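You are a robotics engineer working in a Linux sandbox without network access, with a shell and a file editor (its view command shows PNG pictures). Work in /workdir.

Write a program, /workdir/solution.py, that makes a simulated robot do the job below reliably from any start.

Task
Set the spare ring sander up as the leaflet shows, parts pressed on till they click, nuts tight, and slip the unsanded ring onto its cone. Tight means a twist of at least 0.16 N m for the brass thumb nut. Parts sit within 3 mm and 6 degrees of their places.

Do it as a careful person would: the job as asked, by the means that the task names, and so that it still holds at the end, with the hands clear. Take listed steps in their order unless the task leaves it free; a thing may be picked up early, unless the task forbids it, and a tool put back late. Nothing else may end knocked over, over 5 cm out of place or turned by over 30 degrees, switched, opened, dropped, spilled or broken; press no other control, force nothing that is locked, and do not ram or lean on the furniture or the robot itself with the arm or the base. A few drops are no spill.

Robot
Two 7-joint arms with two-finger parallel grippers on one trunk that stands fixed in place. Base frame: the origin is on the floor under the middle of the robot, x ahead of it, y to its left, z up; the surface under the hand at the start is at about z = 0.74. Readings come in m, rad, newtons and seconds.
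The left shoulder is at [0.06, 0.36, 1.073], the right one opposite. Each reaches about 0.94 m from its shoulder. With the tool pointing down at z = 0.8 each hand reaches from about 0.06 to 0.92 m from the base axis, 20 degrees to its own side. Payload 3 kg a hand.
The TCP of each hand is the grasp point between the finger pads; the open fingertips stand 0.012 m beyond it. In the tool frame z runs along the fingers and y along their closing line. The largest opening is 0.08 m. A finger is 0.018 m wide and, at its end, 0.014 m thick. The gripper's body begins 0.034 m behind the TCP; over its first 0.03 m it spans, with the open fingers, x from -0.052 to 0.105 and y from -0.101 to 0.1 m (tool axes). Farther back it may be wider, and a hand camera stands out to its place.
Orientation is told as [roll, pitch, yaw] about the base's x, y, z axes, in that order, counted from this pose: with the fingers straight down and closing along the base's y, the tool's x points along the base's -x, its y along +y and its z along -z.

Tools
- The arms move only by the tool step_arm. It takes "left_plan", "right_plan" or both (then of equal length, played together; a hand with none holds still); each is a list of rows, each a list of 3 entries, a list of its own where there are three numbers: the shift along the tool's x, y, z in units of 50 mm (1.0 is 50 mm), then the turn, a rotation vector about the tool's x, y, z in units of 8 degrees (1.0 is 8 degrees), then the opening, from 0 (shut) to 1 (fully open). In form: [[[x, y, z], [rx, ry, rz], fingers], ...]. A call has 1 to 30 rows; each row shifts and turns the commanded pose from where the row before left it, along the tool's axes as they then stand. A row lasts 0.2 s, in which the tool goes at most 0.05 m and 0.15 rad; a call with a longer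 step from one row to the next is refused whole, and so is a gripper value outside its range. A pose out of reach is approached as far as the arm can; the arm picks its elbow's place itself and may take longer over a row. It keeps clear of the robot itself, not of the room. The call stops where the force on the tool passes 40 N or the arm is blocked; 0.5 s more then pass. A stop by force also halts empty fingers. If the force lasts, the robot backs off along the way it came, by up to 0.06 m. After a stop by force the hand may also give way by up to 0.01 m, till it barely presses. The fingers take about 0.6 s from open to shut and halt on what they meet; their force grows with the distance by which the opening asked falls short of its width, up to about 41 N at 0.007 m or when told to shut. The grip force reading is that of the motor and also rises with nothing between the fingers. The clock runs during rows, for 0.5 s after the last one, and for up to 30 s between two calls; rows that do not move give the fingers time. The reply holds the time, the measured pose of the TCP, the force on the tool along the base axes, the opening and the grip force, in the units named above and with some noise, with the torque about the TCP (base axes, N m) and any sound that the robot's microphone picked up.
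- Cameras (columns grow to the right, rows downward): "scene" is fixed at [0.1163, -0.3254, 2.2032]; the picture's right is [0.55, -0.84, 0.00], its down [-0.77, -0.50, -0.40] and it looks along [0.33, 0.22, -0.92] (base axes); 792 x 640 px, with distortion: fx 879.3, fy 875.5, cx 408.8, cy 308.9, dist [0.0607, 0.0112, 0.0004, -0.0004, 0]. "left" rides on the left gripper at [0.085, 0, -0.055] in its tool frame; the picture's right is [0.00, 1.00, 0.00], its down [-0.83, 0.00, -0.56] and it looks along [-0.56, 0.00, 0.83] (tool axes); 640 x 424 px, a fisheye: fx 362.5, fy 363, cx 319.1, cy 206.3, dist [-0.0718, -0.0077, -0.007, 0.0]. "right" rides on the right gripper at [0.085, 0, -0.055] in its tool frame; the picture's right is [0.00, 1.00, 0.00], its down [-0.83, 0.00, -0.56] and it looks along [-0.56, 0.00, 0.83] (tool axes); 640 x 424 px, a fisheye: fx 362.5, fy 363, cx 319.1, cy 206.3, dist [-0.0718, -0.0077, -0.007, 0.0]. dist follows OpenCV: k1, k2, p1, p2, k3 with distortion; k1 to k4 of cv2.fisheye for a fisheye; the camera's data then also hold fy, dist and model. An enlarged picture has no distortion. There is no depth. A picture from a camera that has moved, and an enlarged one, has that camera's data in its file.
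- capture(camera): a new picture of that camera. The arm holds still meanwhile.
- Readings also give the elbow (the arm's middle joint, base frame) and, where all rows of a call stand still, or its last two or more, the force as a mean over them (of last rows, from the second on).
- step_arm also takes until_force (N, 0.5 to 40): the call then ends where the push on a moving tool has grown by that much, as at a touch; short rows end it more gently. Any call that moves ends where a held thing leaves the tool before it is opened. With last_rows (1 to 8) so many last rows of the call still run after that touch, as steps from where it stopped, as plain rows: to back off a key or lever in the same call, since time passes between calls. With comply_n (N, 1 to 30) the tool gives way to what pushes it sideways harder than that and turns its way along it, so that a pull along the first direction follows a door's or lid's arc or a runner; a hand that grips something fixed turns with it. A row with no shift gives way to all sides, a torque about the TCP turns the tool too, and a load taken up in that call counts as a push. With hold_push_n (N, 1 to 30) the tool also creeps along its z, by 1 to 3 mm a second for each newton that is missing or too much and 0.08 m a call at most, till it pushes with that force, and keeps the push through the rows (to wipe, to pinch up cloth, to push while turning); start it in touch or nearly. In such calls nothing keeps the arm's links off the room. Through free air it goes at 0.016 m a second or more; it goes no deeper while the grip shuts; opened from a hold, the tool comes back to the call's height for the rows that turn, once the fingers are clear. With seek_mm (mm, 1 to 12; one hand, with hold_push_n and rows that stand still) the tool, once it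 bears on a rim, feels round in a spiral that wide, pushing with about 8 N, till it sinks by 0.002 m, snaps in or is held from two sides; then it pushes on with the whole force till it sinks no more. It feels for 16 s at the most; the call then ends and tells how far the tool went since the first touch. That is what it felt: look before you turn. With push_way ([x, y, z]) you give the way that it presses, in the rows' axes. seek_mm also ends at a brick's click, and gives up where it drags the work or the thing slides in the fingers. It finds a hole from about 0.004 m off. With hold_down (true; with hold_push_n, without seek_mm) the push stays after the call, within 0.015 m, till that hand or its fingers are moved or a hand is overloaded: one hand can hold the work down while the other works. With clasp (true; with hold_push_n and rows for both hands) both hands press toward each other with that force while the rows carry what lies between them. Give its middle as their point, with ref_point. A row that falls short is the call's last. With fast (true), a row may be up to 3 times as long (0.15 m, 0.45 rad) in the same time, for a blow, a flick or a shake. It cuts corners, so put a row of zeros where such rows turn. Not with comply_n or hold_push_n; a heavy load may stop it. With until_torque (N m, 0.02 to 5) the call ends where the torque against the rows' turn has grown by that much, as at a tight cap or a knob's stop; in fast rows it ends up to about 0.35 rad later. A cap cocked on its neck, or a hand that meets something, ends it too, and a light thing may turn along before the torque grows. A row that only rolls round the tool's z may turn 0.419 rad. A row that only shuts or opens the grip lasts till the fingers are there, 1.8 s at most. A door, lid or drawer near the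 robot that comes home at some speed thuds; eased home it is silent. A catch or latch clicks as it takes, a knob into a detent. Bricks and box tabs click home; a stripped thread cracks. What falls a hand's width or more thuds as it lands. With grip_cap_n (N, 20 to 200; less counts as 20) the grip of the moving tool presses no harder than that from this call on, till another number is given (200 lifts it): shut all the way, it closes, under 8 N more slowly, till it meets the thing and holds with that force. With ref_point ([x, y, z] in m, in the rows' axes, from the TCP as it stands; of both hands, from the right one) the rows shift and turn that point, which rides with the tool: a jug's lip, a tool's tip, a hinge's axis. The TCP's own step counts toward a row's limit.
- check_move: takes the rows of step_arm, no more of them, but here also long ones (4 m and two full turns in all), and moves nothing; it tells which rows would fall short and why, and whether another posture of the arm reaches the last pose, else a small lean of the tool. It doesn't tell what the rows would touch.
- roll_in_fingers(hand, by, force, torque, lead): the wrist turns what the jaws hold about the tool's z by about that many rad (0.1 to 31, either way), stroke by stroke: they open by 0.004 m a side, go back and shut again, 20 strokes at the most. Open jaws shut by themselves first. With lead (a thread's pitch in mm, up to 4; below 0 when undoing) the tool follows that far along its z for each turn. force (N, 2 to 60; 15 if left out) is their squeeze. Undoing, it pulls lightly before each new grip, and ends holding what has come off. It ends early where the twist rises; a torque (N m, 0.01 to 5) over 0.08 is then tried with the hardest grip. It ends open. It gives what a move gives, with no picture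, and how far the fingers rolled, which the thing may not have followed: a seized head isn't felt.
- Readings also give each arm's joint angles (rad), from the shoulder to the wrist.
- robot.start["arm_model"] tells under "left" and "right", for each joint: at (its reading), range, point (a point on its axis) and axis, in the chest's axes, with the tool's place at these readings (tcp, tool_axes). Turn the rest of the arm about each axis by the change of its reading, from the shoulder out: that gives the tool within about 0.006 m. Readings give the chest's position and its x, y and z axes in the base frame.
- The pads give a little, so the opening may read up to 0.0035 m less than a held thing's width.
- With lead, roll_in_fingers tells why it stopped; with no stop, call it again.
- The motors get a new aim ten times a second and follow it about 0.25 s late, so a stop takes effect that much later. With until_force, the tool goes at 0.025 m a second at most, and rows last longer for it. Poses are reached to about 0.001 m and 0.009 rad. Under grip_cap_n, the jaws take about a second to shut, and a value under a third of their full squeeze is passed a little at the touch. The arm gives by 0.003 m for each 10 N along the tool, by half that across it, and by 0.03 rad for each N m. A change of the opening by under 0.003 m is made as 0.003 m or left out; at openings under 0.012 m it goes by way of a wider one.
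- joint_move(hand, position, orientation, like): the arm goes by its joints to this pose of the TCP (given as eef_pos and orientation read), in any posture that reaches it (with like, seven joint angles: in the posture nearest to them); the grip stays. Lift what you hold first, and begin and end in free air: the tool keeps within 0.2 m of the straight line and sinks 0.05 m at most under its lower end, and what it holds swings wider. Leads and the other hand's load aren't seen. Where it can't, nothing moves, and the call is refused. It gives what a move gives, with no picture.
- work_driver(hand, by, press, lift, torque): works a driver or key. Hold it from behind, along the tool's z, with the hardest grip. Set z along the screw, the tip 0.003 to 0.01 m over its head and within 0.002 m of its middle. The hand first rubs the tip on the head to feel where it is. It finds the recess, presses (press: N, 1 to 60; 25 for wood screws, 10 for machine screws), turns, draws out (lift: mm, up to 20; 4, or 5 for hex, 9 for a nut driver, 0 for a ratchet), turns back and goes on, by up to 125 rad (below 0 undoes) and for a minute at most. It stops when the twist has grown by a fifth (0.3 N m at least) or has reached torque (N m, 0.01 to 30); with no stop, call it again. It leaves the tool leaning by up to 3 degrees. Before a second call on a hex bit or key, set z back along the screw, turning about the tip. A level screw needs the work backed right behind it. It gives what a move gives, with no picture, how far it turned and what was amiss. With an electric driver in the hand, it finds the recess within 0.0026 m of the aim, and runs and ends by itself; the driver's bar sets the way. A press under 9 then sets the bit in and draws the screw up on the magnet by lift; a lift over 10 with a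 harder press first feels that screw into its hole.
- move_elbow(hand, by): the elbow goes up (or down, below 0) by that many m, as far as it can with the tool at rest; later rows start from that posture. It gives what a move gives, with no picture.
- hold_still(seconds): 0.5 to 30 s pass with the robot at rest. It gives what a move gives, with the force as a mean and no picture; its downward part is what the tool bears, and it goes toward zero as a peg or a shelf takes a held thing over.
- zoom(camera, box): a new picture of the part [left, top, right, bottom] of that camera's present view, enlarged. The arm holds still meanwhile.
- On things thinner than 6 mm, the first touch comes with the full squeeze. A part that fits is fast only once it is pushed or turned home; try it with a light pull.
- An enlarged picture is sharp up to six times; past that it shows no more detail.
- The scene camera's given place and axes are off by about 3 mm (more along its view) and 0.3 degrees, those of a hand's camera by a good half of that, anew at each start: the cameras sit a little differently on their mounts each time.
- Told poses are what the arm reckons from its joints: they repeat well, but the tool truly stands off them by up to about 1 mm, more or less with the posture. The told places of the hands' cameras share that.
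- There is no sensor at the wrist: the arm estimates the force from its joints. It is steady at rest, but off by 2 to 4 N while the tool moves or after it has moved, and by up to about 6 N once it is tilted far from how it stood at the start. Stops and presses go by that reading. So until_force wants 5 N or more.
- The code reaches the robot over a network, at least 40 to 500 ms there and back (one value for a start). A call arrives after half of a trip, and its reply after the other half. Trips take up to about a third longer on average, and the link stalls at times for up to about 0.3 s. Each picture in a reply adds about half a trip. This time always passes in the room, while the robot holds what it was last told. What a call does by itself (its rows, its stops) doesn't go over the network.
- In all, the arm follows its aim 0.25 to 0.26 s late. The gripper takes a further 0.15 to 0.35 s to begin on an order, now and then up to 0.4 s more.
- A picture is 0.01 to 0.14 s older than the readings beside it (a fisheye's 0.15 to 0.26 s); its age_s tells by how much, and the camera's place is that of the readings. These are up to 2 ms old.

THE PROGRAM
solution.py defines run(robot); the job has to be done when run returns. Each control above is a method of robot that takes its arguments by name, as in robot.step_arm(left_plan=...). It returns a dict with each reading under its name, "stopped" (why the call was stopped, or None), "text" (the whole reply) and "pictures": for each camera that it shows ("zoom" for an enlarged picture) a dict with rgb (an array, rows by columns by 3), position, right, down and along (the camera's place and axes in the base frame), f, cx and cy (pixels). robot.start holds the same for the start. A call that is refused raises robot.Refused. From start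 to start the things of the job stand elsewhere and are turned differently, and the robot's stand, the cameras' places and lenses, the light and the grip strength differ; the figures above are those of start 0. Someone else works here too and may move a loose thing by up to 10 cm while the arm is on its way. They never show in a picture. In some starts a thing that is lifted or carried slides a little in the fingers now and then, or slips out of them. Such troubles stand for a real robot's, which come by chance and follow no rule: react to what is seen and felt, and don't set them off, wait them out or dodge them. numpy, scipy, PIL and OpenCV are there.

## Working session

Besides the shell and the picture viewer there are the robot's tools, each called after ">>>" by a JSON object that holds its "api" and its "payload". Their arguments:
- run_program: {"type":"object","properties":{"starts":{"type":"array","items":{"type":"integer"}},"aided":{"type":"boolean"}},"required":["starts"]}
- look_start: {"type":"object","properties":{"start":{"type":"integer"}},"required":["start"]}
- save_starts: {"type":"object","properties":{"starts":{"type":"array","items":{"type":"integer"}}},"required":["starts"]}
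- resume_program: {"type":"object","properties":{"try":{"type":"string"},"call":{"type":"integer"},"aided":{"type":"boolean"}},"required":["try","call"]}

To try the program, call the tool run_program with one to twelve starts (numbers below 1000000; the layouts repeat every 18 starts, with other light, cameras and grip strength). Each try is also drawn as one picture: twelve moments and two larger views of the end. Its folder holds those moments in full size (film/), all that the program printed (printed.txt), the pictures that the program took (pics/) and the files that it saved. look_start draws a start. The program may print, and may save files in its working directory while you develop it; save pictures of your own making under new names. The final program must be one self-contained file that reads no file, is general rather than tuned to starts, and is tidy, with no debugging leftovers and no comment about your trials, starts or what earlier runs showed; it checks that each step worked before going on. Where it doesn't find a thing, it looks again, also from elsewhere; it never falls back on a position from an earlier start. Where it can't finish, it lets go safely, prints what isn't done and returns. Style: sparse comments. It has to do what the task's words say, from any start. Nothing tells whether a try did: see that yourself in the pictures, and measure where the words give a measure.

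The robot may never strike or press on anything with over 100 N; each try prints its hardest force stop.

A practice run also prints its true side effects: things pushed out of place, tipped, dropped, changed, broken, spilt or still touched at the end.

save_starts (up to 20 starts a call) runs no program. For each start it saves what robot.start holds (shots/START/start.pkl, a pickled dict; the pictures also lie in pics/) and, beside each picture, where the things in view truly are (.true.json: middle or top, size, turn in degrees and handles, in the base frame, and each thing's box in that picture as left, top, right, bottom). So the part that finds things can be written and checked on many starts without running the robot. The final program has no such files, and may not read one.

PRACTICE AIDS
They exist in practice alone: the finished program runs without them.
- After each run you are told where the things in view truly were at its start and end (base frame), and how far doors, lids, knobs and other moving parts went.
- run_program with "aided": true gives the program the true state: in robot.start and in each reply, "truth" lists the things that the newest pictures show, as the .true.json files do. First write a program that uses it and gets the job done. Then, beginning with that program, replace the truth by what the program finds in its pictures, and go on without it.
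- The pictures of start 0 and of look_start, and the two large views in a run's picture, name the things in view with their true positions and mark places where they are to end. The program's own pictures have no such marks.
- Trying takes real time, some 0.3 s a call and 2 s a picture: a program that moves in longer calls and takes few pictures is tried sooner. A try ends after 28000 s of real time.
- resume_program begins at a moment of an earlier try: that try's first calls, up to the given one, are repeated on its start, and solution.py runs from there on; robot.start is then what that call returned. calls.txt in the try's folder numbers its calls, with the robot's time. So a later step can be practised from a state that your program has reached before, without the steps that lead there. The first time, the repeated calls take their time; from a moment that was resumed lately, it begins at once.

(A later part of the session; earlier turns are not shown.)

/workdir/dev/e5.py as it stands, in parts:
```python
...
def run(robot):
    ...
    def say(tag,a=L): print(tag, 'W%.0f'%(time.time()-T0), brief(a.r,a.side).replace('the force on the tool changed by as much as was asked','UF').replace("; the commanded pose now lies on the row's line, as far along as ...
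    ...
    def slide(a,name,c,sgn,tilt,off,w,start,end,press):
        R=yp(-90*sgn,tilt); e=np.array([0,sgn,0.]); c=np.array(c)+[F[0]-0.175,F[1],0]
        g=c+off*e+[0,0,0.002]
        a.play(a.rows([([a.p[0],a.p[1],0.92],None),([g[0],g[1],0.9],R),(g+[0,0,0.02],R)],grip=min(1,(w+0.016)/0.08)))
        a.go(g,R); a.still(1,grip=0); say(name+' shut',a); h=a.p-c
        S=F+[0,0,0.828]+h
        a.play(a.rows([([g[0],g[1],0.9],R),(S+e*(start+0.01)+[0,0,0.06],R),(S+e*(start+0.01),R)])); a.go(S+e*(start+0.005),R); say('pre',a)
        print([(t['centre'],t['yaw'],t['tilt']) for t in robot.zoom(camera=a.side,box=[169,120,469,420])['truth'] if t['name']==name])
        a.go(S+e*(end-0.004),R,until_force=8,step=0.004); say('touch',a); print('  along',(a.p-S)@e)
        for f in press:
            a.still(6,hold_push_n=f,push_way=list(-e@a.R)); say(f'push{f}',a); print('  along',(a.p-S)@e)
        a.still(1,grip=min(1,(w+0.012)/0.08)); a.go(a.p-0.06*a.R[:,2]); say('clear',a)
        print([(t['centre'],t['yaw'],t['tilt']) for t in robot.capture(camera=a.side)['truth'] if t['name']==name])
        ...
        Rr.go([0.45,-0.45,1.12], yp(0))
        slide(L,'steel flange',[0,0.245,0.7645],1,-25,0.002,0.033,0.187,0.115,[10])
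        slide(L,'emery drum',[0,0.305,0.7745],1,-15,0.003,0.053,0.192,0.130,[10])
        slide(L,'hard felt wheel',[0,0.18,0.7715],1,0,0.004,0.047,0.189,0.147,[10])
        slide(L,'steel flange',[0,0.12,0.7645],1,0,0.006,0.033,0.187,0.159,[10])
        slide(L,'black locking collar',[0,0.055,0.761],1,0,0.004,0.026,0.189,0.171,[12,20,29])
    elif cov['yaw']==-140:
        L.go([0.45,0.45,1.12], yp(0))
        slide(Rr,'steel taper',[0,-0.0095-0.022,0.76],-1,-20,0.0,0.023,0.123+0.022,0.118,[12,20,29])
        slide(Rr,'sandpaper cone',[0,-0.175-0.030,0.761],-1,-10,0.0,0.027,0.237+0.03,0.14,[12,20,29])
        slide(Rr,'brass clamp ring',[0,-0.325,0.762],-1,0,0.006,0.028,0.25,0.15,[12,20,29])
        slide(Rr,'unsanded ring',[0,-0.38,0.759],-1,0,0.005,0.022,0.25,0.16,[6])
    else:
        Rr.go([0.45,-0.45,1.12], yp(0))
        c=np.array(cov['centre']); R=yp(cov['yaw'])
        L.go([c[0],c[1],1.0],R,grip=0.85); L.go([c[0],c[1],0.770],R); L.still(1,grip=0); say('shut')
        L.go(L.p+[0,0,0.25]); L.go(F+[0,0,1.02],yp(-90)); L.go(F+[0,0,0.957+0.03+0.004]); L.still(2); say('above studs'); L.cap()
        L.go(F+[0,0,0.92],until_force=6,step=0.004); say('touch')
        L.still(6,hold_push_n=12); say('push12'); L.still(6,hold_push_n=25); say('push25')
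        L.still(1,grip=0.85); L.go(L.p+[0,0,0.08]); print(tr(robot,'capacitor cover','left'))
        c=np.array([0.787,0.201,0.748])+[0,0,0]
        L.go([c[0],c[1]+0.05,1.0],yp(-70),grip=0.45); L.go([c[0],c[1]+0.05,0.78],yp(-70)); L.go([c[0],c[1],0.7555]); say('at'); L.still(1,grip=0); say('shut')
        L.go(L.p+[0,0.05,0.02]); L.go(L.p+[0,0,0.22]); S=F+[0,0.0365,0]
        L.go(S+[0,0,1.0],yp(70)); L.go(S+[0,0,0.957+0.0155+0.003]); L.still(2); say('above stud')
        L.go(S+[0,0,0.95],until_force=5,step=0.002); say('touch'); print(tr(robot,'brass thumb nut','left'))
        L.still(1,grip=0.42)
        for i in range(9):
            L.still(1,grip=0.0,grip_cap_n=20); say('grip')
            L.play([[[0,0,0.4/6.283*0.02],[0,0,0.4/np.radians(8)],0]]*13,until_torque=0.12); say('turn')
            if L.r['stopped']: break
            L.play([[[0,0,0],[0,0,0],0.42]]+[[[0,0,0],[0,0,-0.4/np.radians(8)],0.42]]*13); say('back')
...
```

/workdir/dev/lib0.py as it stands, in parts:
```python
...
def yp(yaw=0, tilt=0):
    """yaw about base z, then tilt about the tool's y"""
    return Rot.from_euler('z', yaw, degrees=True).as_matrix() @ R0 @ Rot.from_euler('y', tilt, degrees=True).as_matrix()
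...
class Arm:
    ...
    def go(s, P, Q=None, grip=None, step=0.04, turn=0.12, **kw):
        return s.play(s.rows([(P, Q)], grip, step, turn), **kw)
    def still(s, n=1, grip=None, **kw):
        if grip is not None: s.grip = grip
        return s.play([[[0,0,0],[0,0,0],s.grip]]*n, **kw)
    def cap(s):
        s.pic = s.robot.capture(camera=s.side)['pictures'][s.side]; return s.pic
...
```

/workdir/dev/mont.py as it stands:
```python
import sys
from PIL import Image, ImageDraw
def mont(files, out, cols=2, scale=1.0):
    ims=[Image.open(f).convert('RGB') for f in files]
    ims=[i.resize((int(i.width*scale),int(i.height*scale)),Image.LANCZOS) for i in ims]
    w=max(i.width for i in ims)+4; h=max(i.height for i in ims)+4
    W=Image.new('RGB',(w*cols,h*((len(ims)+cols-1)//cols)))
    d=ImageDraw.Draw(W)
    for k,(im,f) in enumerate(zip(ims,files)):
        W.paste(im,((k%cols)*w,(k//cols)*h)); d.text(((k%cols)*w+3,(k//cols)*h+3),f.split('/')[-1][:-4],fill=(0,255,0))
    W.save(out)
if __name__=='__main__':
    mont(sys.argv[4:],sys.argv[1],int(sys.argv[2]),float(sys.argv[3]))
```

```bash
cd /workdir; cat > dev/pp.sh <<'E'
#!/bin/bash
sed -e 's/; the commanded pose now lies[^]]*//' -e 's/stopped in row/row/g' -e 's/the force on the tool changed by as much as was asked/UF/' -e "s/'stops so far[^']*',\?//" -e 's/(the readings are from after the stop)[^]]*//' -e 's/ o=\[[^]]*\]//' -e 's/ T=\[[^]]*\]//' $1 | grep -v ^STOPPED | cut -c1-${2:-200}
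E
chmod +x dev/pp.sh; dev/pp.sh runs/007_start5/printed.txt | head -36; echo; dev/pp.sh runs/007_start7/printed.txt | grep shut;  dev/pp.sh runs/007_start15/printed.txt | head -8; ls -la --time-style=full-iso runs/007*/printed.txt
```

```text
steel flange shut W17 t=9.5 p=[0.5624, 0.2473, 0.7672] F=[-2.4, -0.6, 0.1] op=0.0373 g=49.1 stop=None []
pre W21 t=11.5 p=[0.5625, 0.2472, 0.767] F=[-2.1, 2.5, -0.4] op=0.0374 g=49.2 stop=row 2 (left hand): the force on the tool passed its limit at 43 N ]
[([0.562, 0.12, 0.765], -90.0, 90), ([0.562, 0.245, 0.765], -90.0, 90)]
touch W27 t=12.9 p=[0.5625, 0.2472, 0.7669] F=[1.3, 3.1, -0.3] op=0.0374 g=49.0 stop=row 2 (left hand): UF [ "row 2 (left hand): UF"]
  along 0.2449
push10 W32 t=14.7 p=[0.5625, 0.2471, 0.7668] F=[-0.4, 10.4, -0.5] op=0.0374 g=49.0 stop=None []
  along 0.2448
clear W38 t=18.1 p=[0.5627, 0.2685, 0.8209] F=[1.7, 0.7, 0.5] op=0.0454 g=0.0 stop=None []
[([0.562, 0.12, 0.765], -90.0, 90), ([0.562, 0.245, 0.765], -90.0, 90)]
emery drum shut W52 t=23.4 p=[0.5614, 0.3083, 0.7771] F=[-0.2, 0.6, 0.1] op=0.0524 g=49.1 stop=None []
pre W66 t=27.4 p=[0.7363, 0.2005, 0.8301] F=[-1.6, 1.3, -1.0] op=0.0524 g=49.1 stop=None []
[([0.736, 0.197, 0.828], -175.0, 90)]
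touch W83 t=31.9 p=[0.7369, 0.1306, 0.8306] F=[1.1, 3.1, -0.5] op=0.0524 g=48.9 stop=None []
  along 0.12729999999999997
push10 W90 t=33.9 p=[0.7371, 0.1244, 0.8304] F=[-0.7, 10.1, 1.4] op=0.0524 g=48.9 stop=None []
  along 0.12109999999999997
clear W96 t=36.6 p=[0.7359, 0.1367, 0.8879] F=[-2.0, 0.0, 1.1] op=0.0653 g=0.0 stop=None []
[([0.737, 0.121, 0.828], -180.0, 90)]
hard felt wheel shut W108 t=42.0 p=[0.5625, 0.1837, 0.7745] F=[-2.6, 1.1, -0.7] op=0.0463 g=49.1 stop=None []
pre W119 t=45.7 p=[0.7372, 0.1985, 0.8312] F=[0.0, 2.3, -0.9] op=0.0463 g=49.4 stop=None []
[([0.737, 0.195, 0.828], -5.0, 90)]
touch W129 t=49.2 p=[0.7372, 0.1468, 0.8309] F=[-1.2, 1.4, 0.3] op=0.0463 g=48.9 stop=None []
  along 0.1431
push10 W136 t=51.1 p=[0.7373, 0.1417, 0.8305] F=[-0.6, 9.4, 1.5] op=0.0463 g=49.0 stop=None []
  along 0.13799999999999998
clear W146 t=53.8 p=[0.7368, 0.1379, 0.8908] F=[-0.2, 0.9, -0.4] op=0.0592 g=0.1 stop=None []
[([0.737, 0.138, 0.828], 0.0, 90)]
steel flange shut W157 t=59.1 p=[0.5618, 0.1262, 0.7667] F=[-1.7, 2.5, 0.8] op=0.0326 g=49.2 stop=None []
pre W169 t=62.9 p=[0.7365, 0.1981, 0.8294] F=[0.3, 1.1, -1.0] op=0.0326 g=49.1 stop=None []
[([0.736, 0.192, 0.828], 8.0, 90), ([0.562, 0.245, 0.765], -90.0, 90)]
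touch W179 t=65.8 p=[0.7366, 0.1613, 0.83] F=[1.9, 2.7, -0.4] op=0.0326 g=48.9 stop=None []
  along 0.1551
push10 W189 t=67.7 p=[0.7367, 0.1563, 0.8301] F=[-1.5, 11.0, 1.1] op=0.0326 g=48.7 stop=None []
  along 0.15009999999999998
clear W200 t=70.4 p=[0.7356, 0.1508, 0.89] F=[-0.5, 1.6, -1.5] op=0.0446 g=0.0 stop=None []
[([0.737, 0.152, 0.828], -180.0, 90), ([0.562, 0.245, 0.765], -90.0, 90)]

steel taper shut W16 t=9.2 p=[0.5615, 0.0181, 0.7623] F=[-0.4, 0.8, -1.1] op=0.0297 g=43.3 stop=None []
sandpaper cone shut W56 t=26.1 p=[0.5614, -0.1546, 0.7628] F=[0.4, -0.4, -0.2] op=0.0339 g=43.0 stop=None []
brass clamp ring shut W94 t=42.6 p=[0.5616, -0.2803, 0.764] F=[-1.1, -0.8, -1.1] op=0.0347 g=43.1 stop=None []
unsanded ring shut W129 t=58.7 p=[0.5613, -0.3347, 0.7604] F=[-2.0, 0.3, 0.3] op=0.0295 g=43.0 stop=None []
shut W17 t=8.9 p=[0.7532, 0.3365, 0.7686] F=[-0.4, -0.8, 0.0] op=0.047 g=42.0 stop=None []
above studs W39 t=15.7 p=[0.7365, -0.0009, 0.9911] F=[0.2, 0.8, -1.8] op=0.047 g=42.3 stop=None []
touch W54 t=20.3 p=[0.7374, 0.0005, 0.9305] F=[0.5, -0.4, 0.2] op=0.047 g=42.3 stop=row 18 (left hand): UF ["row 18 (left hand): UF"]
push12 W61 t=22.3 p=[0.7375, 0.0004, 0.9304] F=[1.1, -1.2, 10.6] op=0.047 g=42.1 stop=None []
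push25 W67 t=24.2 p=[0.7378, 0.0004, 0.9303] F=[-3.0, 3.6, 25.3] op=0.047 g=41.9 stop=None []
[([0.738, -0.001, 0.923], -90.0, 0)]
at W85 t=32.9 p=[0.7869, 0.2211, 0.7645] F=[0.6, -0.1, -0.3] op=0.0358 g=0.0 stop=row 2 (left hand): the force on the tool passed its limit at 40 N ]
shut W88 t=34.2 p=[0.7867, 0.2211, 0.7643] F=[0.4, -0.1, 0.1] op=0.0 g=32.2 stop=None []
-rw-r--r-- 1 agent agent 4299 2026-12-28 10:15:01.689575905 +0000 runs/007_start15/printed.txt
-rw-r--r-- 1 agent agent 7415 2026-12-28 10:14:32.741574684 +0000 runs/007_start5/printed.txt
-rw-r--r-- 1 agent agent 8841 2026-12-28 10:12:54.769570552 +0000 runs/007_start7/printed.txt
```

```bash
cd /workdir
python3 - <<'E'
s=open('/workdir/dev/e5.py').read()
s=s.replace("g=c+off*e+[0,0,0.002]","g=c+off*e; g[2]=max(g[2]+0.002,0.7558+0.012*np.cos(np.radians(tilt))+0.007*abs(np.sin(np.radians(tilt))))")
s=s.replace("""c=np.array([0.787,0.201,0.748])+[0,0,0]
        L.go([c[0],c[1]+0.05,1.0],yp(-70),grip=0.45); L.go([c[0],c[1]+0.05,0.78],yp(-70)); L.go([c[0],c[1],0.7555]); say('at'); L.still(1,grip=0); say('shut')
        L.go(L.p+[0,0.05,0.02]); L.go(L.p+[0,0,0.22])""","""c=np.array([0.461,0.263,0.748])
        L.go([c[0],c[1],1.0],yp(0),grip=0.45); L.go([c[0],c[1],0.7555]); say('at'); L.still(1,grip=0); say('shut')
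        L.go(L.p+[0,0,0.24])""")
s=s.replace("L.go([c[0],c[1],1.0],R,grip=0.85); L.go([c[0],c[1],0.770],R)","R=yp(cov['yaw']-180,-8); L.go([c[0],c[1],1.0],R,grip=0.85); L.go([c[0],c[1],0.770],R)").replace("L.go(F+[0,0,1.02],yp(-90))","L.go(F+[0,0,1.02],yp(-90,-8))").replace("yp(70)","yp(85)")
s=s.replace("        slide(Rr,'steel taper'","""        c=np.array([0.651,-0.475,0.758]); ya=np.radians(-164); u=np.array([-np.sin(ya),np.cos(ya),0]); R=yp(16)
        g=c+u*0.0535+[0,0,0.012]
        Rr.go(g+[0,0,0.15],R,grip=0.3); Rr.cap(); Rr.go(g); Rr.still(1,grip=0); say('pan shut',Rr); Rr.go(g+[0,0,0.07]); say('pan up',Rr)
        print([(t['centre'],t['yaw'],t['tilt']) for t in robot.capture(camera='right')['truth'] if 'pan' in t['name']])
        G=F+[0.0535,-0.195,0.77]
        Rr.go(G+[0,0,0.07],yp(90)); Rr.go(G+[0,0,0.012]); Rr.cap(); Rr.go(G-[0,0,0.005],until_force=5,step=0.002); say('pan down',Rr); Rr.still(1,grip=0.2); Rr.go(Rr.p+[0,0,0.1])
        print([(t['centre'],t['yaw'],t['tilt']) for t in robot.capture(camera='right')['truth'] if 'pan' in t['name']])
        slide(Rr,'steel taper'""")
open('/workdir/dev/e6.py','w').write(s)
E
cat dev/lib0.py dev/e6.py > solution.py
```

```text
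(no output)
```

>>> {"api": "run_program", "payload": {"starts": [5,7,11], "aided": true}}

```text
start 5: the program ran to its end; ended at 96 s after 58 calls; force stops 0; side effects: none; picture: runs/008_start5/film.png
truly, at the start (base frame, m): blue dust pan middle [0.626, -0.516, 0.758], turned -54.0 degrees; unsanded ring middle [0.562, -0.38, 0.759], turned 90.0 degrees; steel flange middle [0.562, 0.12, 0.765], turned -90.0 degrees; emery drum middle [0.562, 0.305, 0.774], turned -90.0 degrees; hard felt wheel middle [0.562, 0.18, 0.772], turned -90.0 degrees; steel flange middle [0.562, 0.245, 0.765], turned -90.0 degrees; capacitor cover middle [0.79, 0.275, 0.761], turned 60.0 degrees; steel taper middle [0.562, -0.077, 0.76], turned -118.0 degrees; sandpaper cone middle [0.562, -0.23, 0.761], turned 90.0 degrees; brass clamp ring middle [0.562, -0.325, 0.762], turned -180.0 degrees; black locking collar middle [0.562, 0.055, 0.761], turned 0.0 degrees; black capacitor middle [0.773, 0.436, 0.753], turned -154.0 degrees; brass thumb nut middle [0.634, 0.275, 0.748], turned 13.0 degrees; brass thumb nut middle [0.693, 0.329, 0.748], turned 163.0 degrees
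truly, at the end (base frame, m): blue dust pan middle [0.626, -0.516, 0.758], turned -54.0 degrees; unsanded ring middle [0.562, -0.38, 0.759], turned 90.0 degrees; steel flange middle [0.737, 0.16, 0.828], turned 0.0 degrees; emery drum middle [0.737, 0.131, 0.828], turned 0.0 degrees; hard felt wheel middle [0.737, 0.148, 0.827], turned 0.0 degrees; steel flange middle [0.737, 0.116, 0.828], turned -180.0 degrees; capacitor cover middle [0.79, 0.275, 0.761], turned 60.0 degrees; steel taper middle [0.562, -0.077, 0.76], turned -118.0 degrees; sandpaper cone middle [0.562, -0.23, 0.761], turned 90.0 degrees; brass clamp ring middle [0.562, -0.325, 0.762], turned -180.0 degrees; black locking collar middle [0.737, 0.174, 0.828], turned 0.0 degrees; black capacitor middle [0.773, 0.436, 0.753], turned -154.0 degrees; brass thumb nut middle [0.634, 0.275, 0.748], turned 13.0 degrees; brass thumb nut middle [0.693, 0.329, 0.748], turned 163.0 degrees; largest turquoise ring middle [0.612, 0.548, 0.746], turned -66.0 degrees
.8 p=[0.5622, 0.1266, 0.7673] o=[0.005, 0.0, -1.573] F=[0.1, 0.7, -0.7] T=[-0.01, 0.01, -0.08] op=0.0326 g=49.0 stop=None []
pre W276 t=67.5 p=[0.7372, 0.1985, 0.8301] o=[-0.004, 0.002, -1.571] F=[-0.4, 0.8, -1.4] T=[-0.03, -0.12, -0.05] op=0.0326 g=49.5 stop=None []
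[([0.737, 0.192, 0.827], -9.0, 90), ([0.737, 0.116, 0.828], -180.0, 90)]
STOPPED stopped in row 10 (left hand): the force on the tool changed by as much as was asked; the commanded pose now lies on the row's line, as far along as the tool got
touch W298 t=70.8 p=[0.7373, 0.1669, 0.8307] o=[0.002, -0.005, -1.571] F=[-0.6, 3.2, 0.3] T=[-0.07, -0.01, 0.02] op=0.0328 g=49.4 stop=stopped in row 10 (left hand): UF ["stopped in row 10 (left hand): UF"]
  along 0.1603
push10 W321 t=72.6 p=[0.7375, 0.1669, 0.8308] o=[0.002, -0.004, -1.571] F=[-2.5, 9.4, 1.5] T=[-0.12, -0.01, -0.07] op=0.0326 g=48.7 stop=None []
  along 0.1603
clear W337 t=75.4 p=[0.7367, 0.1629, 0.8911] o=[0.002, -0.005, -1.571] F=[-1.1, 0.9, -0.2] T=[-0.02, -0.07, -0.2] op=0.0446 g=0.0 stop=None []
[([0.737, 0.16, 0.828], 0.0, 90), ([0.737, 0.116, 0.828], -180.0, 90)]
black locking collar shut W352 t=80.9 p=[0.5623, 0.0596, 0.7678] o=[-0.005, -0.002, -1.569] F=[-1.1, 0.4, -1.1] T=[-0.13, -0.23, -0.04] op=0.0247 g=48.6 stop=None []
pre W366 t=84.9 p=[0.7372, 0.199, 0.8345] o=[0.002, 0.0, -1.569] F=[-1.7, 1.3, 1.2] T=[-0.07, -0.24, -0.05] op=0.0247 g=48.9 stop=None []
[([0.737, 0.194, 0.827], -140.0, 90)]
STOPPED stopped in row 4 (left hand): the force on the tool changed by as much as was asked; the commanded pose now lies on the row's line, as far along as the tool got
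touch W373 t=86.6 p=[0.7377, 0.1915, 0.8348] o=[0.003, 0.0, -1.571] F=[-1.7, -0.2, -0.4] T=[0.08, -0.16, -0.07] op=0.0247 g=48.8 stop=stopped in row 4 (left hand): UF ["stopped in row 4 (left hand): UF"]
  along 0.1869
push12 W379 t=88.5 p=[0.7377, 0.1919, 0.8349] o=[0.002, 0.004, -1.569] F=[-6.1, 12.9, 4.1] T=[0.03, -0.09, -0.2] op=0.0247 g=49.1 stop=None []
  along 0.1873
push20 W385 t=90.4 p=[0.7373, 0.179, 0.8349] o=[0.0, 0.009, -1.566] F=[-5.6, 17.2, 3.4] T=[0.06, -0.2, -0.09] op=0.0247 g=48.6 stop=None []
  along 0.1744
push29 W393 t=92.3 p=[0.7373, 0.178, 0.835] o=[-0.002, 0.014, -1.562] F=[-10.2, 29.0, 6.5] T=[0.14, -0.28, -0.16] op=0.0247 g=49.1 stop=None ['heard: snap']
  along 0.1734
clear W401 t=95.4 p=[0.7371, 0.1612, 0.8944] o=[-0.003, 0.002, -1.572] F=[-1.9, 0.1, -1.6] T=[-0.05, -0.28, 0.03] op=0.0376 g=0.0 stop=None []
[([0.737, 0.174, 0.828], 0.0, 90)]

start 7: the program ran to its end; ended at 91 s after 64 calls; force stops 1, the hardest at 41 N; side effects: sd cone broken; picture: runs/008_start7/film.png
truly, at the start (base frame, m): blue dust pan middle [0.651, -0.475, 0.758], turned -164.0 degrees; unsanded ring middle [0.562, -0.33, 0.759], turned 90.0 degrees; steel flange middle [0.562, 0.17, 0.765], turned -90.0 degrees; emery drum middle [0.562, 0.355, 0.774], turned -90.0 degrees; hard felt wheel middle [0.562, 0.23, 0.772], turned -90.0 degrees; steel flange middle [0.562, 0.295, 0.765], turned -90.0 degrees; capacitor cover middle [0.735, 0.466, 0.761], turned -140.0 degrees; steel taper middle [0.562, -0.027, 0.76], turned -118.0 degrees; sandpaper cone middle [0.562, -0.18, 0.761], turned 90.0 degrees; brass clamp ring middle [0.562, -0.275, 0.762], turned -180.0 degrees; black locking collar middle [0.562, 0.105, 0.761],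 turned 0.0 degrees; black capacitor middle [0.823, 0.303, 0.753], turned -154.0 degrees; brass thumb nut middle [0.738, 0.311, 0.748], turned -46.0 degrees; brass thumb nut middle [0.673, 0.182, 0.748], turned -178.0 degrees
truly, at the end (base frame, m): blue dust pan middle [0.739, -0.146, 0.758], turned -90.0 degrees; unsanded ring middle [0.741, -0.191, 0.75], turned 114.0 degrees; steel flange middle [0.562, 0.17, 0.765], turned -90.0 degrees; emery drum middle [0.562, 0.355, 0.774], turned -90.0 degrees; hard felt wheel middle [0.562, 0.23, 0.772], turned -90.0 degrees; steel flange middle [0.562, 0.295, 0.765], turned -90.0 degrees; capacitor cover middle [0.735, 0.466, 0.761], turned -140.0 degrees; steel taper middle [0.737, -0.116, 0.828], turned 176.0 degrees; sandpaper cone middle [0.737, -0.152, 0.827], turned 171.0 degrees; brass clamp ring middle [0.762, -0.159, 0.748], turned 0.0 degrees; black locking collar middle [0.562, 0.105, 0.761], turned 0.0 degrees; black capacitor middle [0.823, 0.303, 0.753], turned -154.0 degrees; brass thumb nut middle [0.738, 0.311, 0.748], turned -46.0 degrees; brass thumb nut middle [0.673, 0.182, 0.748], turned -178.0 degrees; leaflet middle [0.94, -0.305, 0.873], turned -91.0 degrees; large plain band middle [0.552, 0.624, 0.745], turned -50.0 degrees
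d in row 3 (right hand): the force on the tool changed by as much as was asked; the commanded pose now lies on the row's line, as far along as the tool got
touch W269 t=69.4 p=[0.7428, -0.212, 0.8388] o=[-0.014, 0.003, 1.559] F=[1.5, 1.8, 0.9] T=[0.07, 0.05, -0.06] op=0.0283 g=42.7 stop=stopped in row 3 (right hand): UF ["stopped in row 3 (right hand): UF"]
  along 0.257
push12 W276 t=71.2 p=[0.7434, -0.2089, 0.8394] o=[-0.012, 0.012, 1.555] F=[-0.7, -11.9, 0.2] T=[0.06, -0.12, 0.04] op=0.0282 g=42.6 stop=None []
  along 0.2539
push20 W285 t=73.0 p=[0.744, -0.2054, 0.8399] o=[-0.012, 0.017, 1.555] F=[-1.5, -20.5, 2.0] T=[0.12, -0.06, 0.01] op=0.0282 g=43.3 stop=None []
  along 0.25039999999999996
push29 W295 t=74.8 p=[0.7451, -0.176, 0.8435] o=[-0.018, 0.01, 1.557] F=[1.8, -6.8, 8.0] T=[-0.15, -0.1, -0.04] op=0.0283 g=42.8 stop=None []
  along 0.22099999999999997
clear W304 t=77.3 p=[0.7411, -0.1722, 0.8984] o=[-0.01, 0.003, 1.557] F=[0.9, 0.0, -1.9] T=[-0.01, 0.15, -0.09] op=0.0404 g=0.0 stop=None []
[([0.761, -0.161, 0.748], -2.0, 180)]
unsanded ring shut W318 t=82.2 p=[0.5619, -0.3347, 0.7679] o=[-0.003, -0.002, 1.578] F=[0.5, 1.3, -1.3] T=[-0.01, -0.06, 0.1] op=0.0215 g=43.0 stop=None []
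pre W334 t=86.0 p=[0.7407, -0.2154, 0.8442] o=[-0.01, 0.003, 1.566] F=[-2.9, -12.5, 31.0] T=[0.06, 0.11, 0.02] op=0.0217 g=43.2 stop=None []
[([0.741, -0.211, 0.839], 149.0, 96)]
STOPPED stopped in row 3 (right hand): the force on the tool passed its limit at 41 N (the readings are from after the stop); the commanded pose is now the measured one
touch W341 t=87.2 p=[0.7421, -0.2131, 0.8446] o=[-0.012, 0.006, 1.562] F=[1.3, -0.7, 1.3] T=[0.27, -0.08, -0.14] op=0.0215 g=43.2 stop=stopped in row 3 (right hand): the force on the tool passed its limit at 41 N (the readings are from after the stop); the commanded pose is now the measured one ['stops so far: 1, the hardest at 41 N', 'stopped in row 3 (right hand): the force on the tool passed its limit at 41 N (the readings are from after the stop); the commanded pose is now the measured one']
  along 0.2584
push6 W350 t=89.0 p=[0.743, -0.2093, 0.8444] o=[-0.014, 0.007, 1.56] F=[3.2, -3.2, 0.0] T=[0.08, -0.02, -0.16] op=0.0215 g=43.0 stop=None ['stops so far: 1, the hardest at 41 N']
  along 0.25460000000000005
clear W358 t=91.4 p=[0.7407, -0.2077, 0.9041] o=[-0.012, 0.007, 1.559] F=[0.6, -0.1, -0.8] T=[0.15, 0.29, -0.14] op=0.0334 g=0.2 stop=None ['stops so far: 1, the hardest at 41 N']
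[([0.741, -0.191, 0.75], 114.0, 180)]

start 11: the program ran to its end; ended at 101 s after 33 calls; force stops 0; side effects: none; picture: runs/008_start11/film.png
truly, at the start (base frame, m): blue dust pan middle [0.661, -0.421, 0.758], turned 71.0 degrees; unsanded ring middle [0.612, -0.28, 0.759], turned 90.0 degrees; steel flange middle [0.612, 0.22, 0.765], turned -90.0 degrees; emery drum middle [0.612, 0.405, 0.774], turned -90.0 degrees; hard felt wheel middle [0.612, 0.28, 0.772], turned -90.0 degrees; steel flange middle [0.612, 0.345, 0.765], turned -90.0 degrees; capacitor cover middle [0.849, 0.43, 0.761], turned 175.0 degrees; steel taper middle [0.612, 0.023, 0.76], turned -118.0 degrees; sandpaper cone middle [0.612, -0.13, 0.761], turned 90.0 degrees; brass clamp ring middle [0.612, -0.225, 0.762], turned -180.0 degrees; black locking collar middle [0.612, 0.155, 0.761], turned 0.0 degrees; black capacitor middle [0.812, 0.232, 0.753], turned -109.0 degrees; brass thumb nut middle [0.461, 0.263, 0.748], turned -90.0 degrees; brass thumb nut middle [0.731, 0.321, 0.748], turned 125.0 degrees
truly, at the end (base frame, m): blue dust pan middle [0.661, -0.421, 0.758], turned 71.0 degrees; unsanded ring middle [0.612, -0.28, 0.759], turned 90.0 degrees; steel flange middle [0.612, 0.22, 0.765], turned -90.0 degrees; emery drum middle [0.612, 0.405, 0.774], turned -90.0 degrees; hard felt wheel middle [0.612, 0.28, 0.772], turned -90.0 degrees; steel flange middle [0.612, 0.345, 0.765], turned -90.0 degrees; capacitor cover middle [0.788, 0.099, 0.923], turned 90.0 degrees; steel taper middle [0.612, 0.023, 0.76], turned -118.0 degrees; sandpaper cone middle [0.612, -0.13, 0.761], turned 90.0 degrees; brass clamp ring middle [0.612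, -0.225, 0.762], turned -180.0 degrees; black locking collar middle [0.612, 0.155, 0.761], turned 0.0 degrees; black capacitor middle [0.812, 0.232, 0.753], turned -109.0 degrees; brass thumb nut middle [0.787, 0.137, 0.956], turned -29.0 degrees; brass thumb nut middle [0.731, 0.321, 0.748], turned 125.0 degrees; leaflet middle [0.956, -0.256, 0.873], turned -101.0 degrees
.0, -0.14, -1.578] F=[1.1, -1.0, 1.3] T=[0.07, 0.07, -0.11] op=0.047 g=43.1 stop=stopped in row 17 (left hand): UF ["stopped in row 17 (left hand): UF"]
push12 W81 t=22.9 p=[0.7873, 0.099, 0.9316] o=[0.002, -0.139, -1.576] F=[2.4, -0.7, 10.2] T=[-0.05, 0.29, -0.15] op=0.047 g=43.4 stop=None []
push25 W89 t=24.8 p=[0.7882, 0.0989, 0.9313] o=[0.005, -0.141, -1.574] F=[-3.5, 4.1, 24.9] T=[0.16, 0.8, -0.22] op=0.047 g=42.9 stop=None []
[([0.788, 0.099, 0.923], 90.0, 0)]
at W115 t=34.1 p=[0.4601, 0.2639, 0.7552] o=[0.0, 0.004, -0.002] F=[0.2, -1.4, 0.9] T=[0.21, 0.02, -0.1] op=0.036 g=0.1 stop=None []
shut W120 t=35.4 p=[0.4598, 0.2642, 0.7549] o=[0.002, 0.002, -0.002] F=[0.3, -1.5, 0.5] T=[0.2, 0.0, -0.09] op=0.0226 g=42.9 stop=None []
above stud W159 t=43.8 p=[0.787, 0.1358, 0.9759] o=[0.002, 0.005, 1.482] F=[0.4, -1.9, -0.3] T=[0.24, 0.0, -0.17] op=0.0226 g=43.0 stop=None []
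STOPPED stopped in row 7 (left hand): the force on the tool changed by as much as was asked; the commanded pose now lies on the row's line, as far along as the tool got
touch W166 t=45.8 p=[0.7868, 0.1362, 0.965] o=[0.004, 0.003, 1.482] F=[1.2, -1.0, 2.0] T=[0.13, 0.15, -0.19] op=0.0226 g=42.9 stop=stopped in row 7 (left hand): UF ["stopped in row 7 (left hand): UF"]
[([0.787, 0.137, 0.958], -5.0, 0), ([0.731, 0.321, 0.748], 125.0, 0)]
grip W178 t=48.8 p=[0.7868, 0.1364, 0.9649] o=[0.004, 0.003, 1.482] F=[1.0, -0.3, 1.5] T=[0.03, 0.14, -0.18] op=0.023 g=16.2 stop=None []
STOPPED stopped in row 4 (left hand): the torque grew by the amount asked; the commanded pose is now the measured one
turn W186 t=50.2 p=[0.7864, 0.1367, 0.9648] o=[0.002, 0.005, 0.504] F=[0.3, -2.5, -0.4] T=[0.27, 0.17, -0.16] op=0.0228 g=17.0 stop=stopped in row 4 (left hand): the torque grew by the amount asked; the commanded pose is now the measured one ['stopped in row 4 (left hand): the torque grew by the amount asked; the commanded pose is now the measured one']
[([0.787, 0.137, 0.958], -61.0, 0), ([0.731, 0.321, 0.748], 125.0, 0)]
roll W263 t=71.8 p=[0.7867, 0.137, 0.9639] o=[-0.011, -0.002, -2.36] F=[0.4, -1.1, 0.2] T=[0.02, 0.05, -0.02] op=0.036 g=0.0 stop=None ['fingers rolled: 6.004', 'strokes: 3']
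[([0.787, 0.137, 0.957], -45.0, 0), ([0.731, 0.321, 0.748], 125.0, 0)]
roll W363 t=100.9 p=[0.7867, 0.1369, 0.963] o=[-0.014, 0.0, -2.079] F=[0.3, -0.9, 1.5] T=[0.03, 0.12, -0.07] op=0.036 g=0.1 stop=None ['fingers rolled: 6.004', 'strokes: 4']
[([0.787, 0.137, 0.956], -29.0, 0), ([0.731, 0.321, 0.748], 125.0, 0)]
```

```bash
cd /workdir; dev/pp.sh runs/008_start7/printed.txt 170 | head -36; dev/pp.sh runs/008_start5/printed.txt 150| grep -A1 push10 | head -12;  python3 dev/mont.py pics/m.png 3 0.8 $(ls runs/008_start7/pics/*.png | grep -v 000_ | head -9)
```

```text
pan shut W26 t=7.3 p=[0.6654, -0.5263, 0.7696] F=[-0.3, 1.6, -1.6] op=0.003 g=42.7 stop=None []
pan up W30 t=8.3 p=[0.6663, -0.5262, 0.8395] F=[0.1, 1.2, -2.2] op=0.003 g=42.8 stop=None []
[([0.652, -0.475, 0.828], -164.0, 0)]
pan down W62 t=13.7 p=[0.7912, -0.1448, 0.78] F=[0.3, 0.5, -1.2] op=0.003 g=43.3 stop=row 3 (right hand): UF ["row 3 (right hand): UF"]
[([0.739, -0.146, 0.758], -90.0, 0)]
steel taper shut W84 t=21.2 p=[0.5623, 0.0182, 0.7698] F=[0.0, 0.5, -1.9] op=0.0217 g=43.1 stop=None []
pre W101 t=25.0 p=[0.7373, -0.1009, 0.837] F=[0.2, -0.9, -1.9] op=0.0217 g=42.5 stop=None []
[([0.737, -0.147, 0.827], -15.0, 90)]
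touch W111 t=26.8 p=[0.7369, -0.09, 0.8377] F=[-0.4, 1.4, -1.6] op=0.0217 g=43.5 stop=row 5 (right hand): UF ["row 5 (right hand): UF"]
  along 0.1397
push12 W120 t=28.5 p=[0.7371, -0.0712, 0.838] F=[-5.6, -13.2, 1.4] op=0.0217 g=43.0 stop=None []
  along 0.12090000000000001
push20 W129 t=30.3 p=[0.7367, -0.0702, 0.8383] F=[-10.7, -20.8, 2.9] op=0.0217 g=43.3 stop=None ['heard: snap']
  along 0.1199
push29 W137 t=32.1 p=[0.7369, -0.0653, 0.8383] F=[-13.8, -27.5, 1.7] op=0.0217 g=43.6 stop=None []
  along 0.11499999999999999
clear W146 t=35.1 p=[0.7372, -0.0717, 0.8944] F=[-0.3, 1.2, -3.2] op=0.0347 g=0.1 stop=None []
[([0.737, -0.116, 0.828], 176.0, 90)]
sandpaper cone shut W163 t=41.6 p=[0.5613, -0.1547, 0.7683] F=[-0.2, 0.0, -0.7] op=0.0171 g=43.0 stop=None ['heard: crack']
pre W177 t=45.1 p=[0.7366, -0.2223, 0.8345] F=[1.6, -0.1, -0.9] op=0.0169 g=43.1 stop=None []
[([0.737, -0.248, 0.828], 147.0, 90)]
touch W198 t=51.1 p=[0.7367, -0.1278, 0.8347] F=[-0.1, -0.3, -2.0] op=0.0175 g=42.8 stop=row 26 (right hand): UF ["row 26 (right hand): UF"]
  along 0.17809999999999998
push12 W206 t=52.9 p=[0.7368, -0.1275, 0.8347] F=[-4.4, -11.6, -0.3] op=0.0175 g=42.6 stop=None []
  along 0.17779999999999999
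push20 W212 t=54.6 p=[0.7369, -0.1273, 0.8344] F=[-7.5, -20.7, 1.1] op=0.0175 g=43.2 stop=None []
  along 0.17759999999999998
push29 W220 t=56.4 p=[0.7369, -0.1266, 0.8341] F=[-10.6, -29.4, 1.1] op=0.0175 g=43.3 stop=None []
  along 0.17689999999999997
clear W231 t=59.4 p=[0.7366, -0.1209, 0.8933] F=[0.1, -0.3, 0.0] op=0.0385 g=0.1 stop=None []
[([0.738, -0.153, 0.827], 169.0, 90)]
brass clamp ring shut W245 t=64.6 p=[0.562, -0.28, 0.7685] F=[-1.2, 0.5, 0.2] op=0.0276 g=42.8 stop=None []
pre W261 t=68.1 p=[0.742, -0.2135, 0.8384] F=[7.5, -5.2, 22.3] op=0.0283 g=43.0 stop=None []
[([0.743, -0.21, 0.841], 167.0, 95)]
touch W269 t=69.4 p=[0.7428, -0.212, 0.8388] F=[1.5, 1.8, 0.9] op=0.0283 g=42.7 stop=row 3 (right hand): UF ["row 3 (right hand): UF"]
  along 0.257
push10 W86 t=20.3 p=[0.7369, 0.1188, 0.8327] F=[2.7, 9.9, 1.1] op=0.0328 g=49.1 stop=None []
  along 0.11670000000000001
--
push10 W175 t=39.5 p=[0.7378, 0.133, 0.8297] F=[-6.1, 9.9, 2.3] op=0.0527 g=48.6 stop=None []
  along 0.1311
--
push10 W237 t=55.9 p=[0.737, 0.1611, 0.8301] F=[0.7, 3.5, -3.5] op=0.0463 g=49.1 stop=None []
  along 0.1561
--
push10 W321 t=72.6 p=[0.7375, 0.1669, 0.8308] F=[-2.5, 9.4, 1.5] op=0.0326 g=48.7 stop=None []
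  along 0.1603
```

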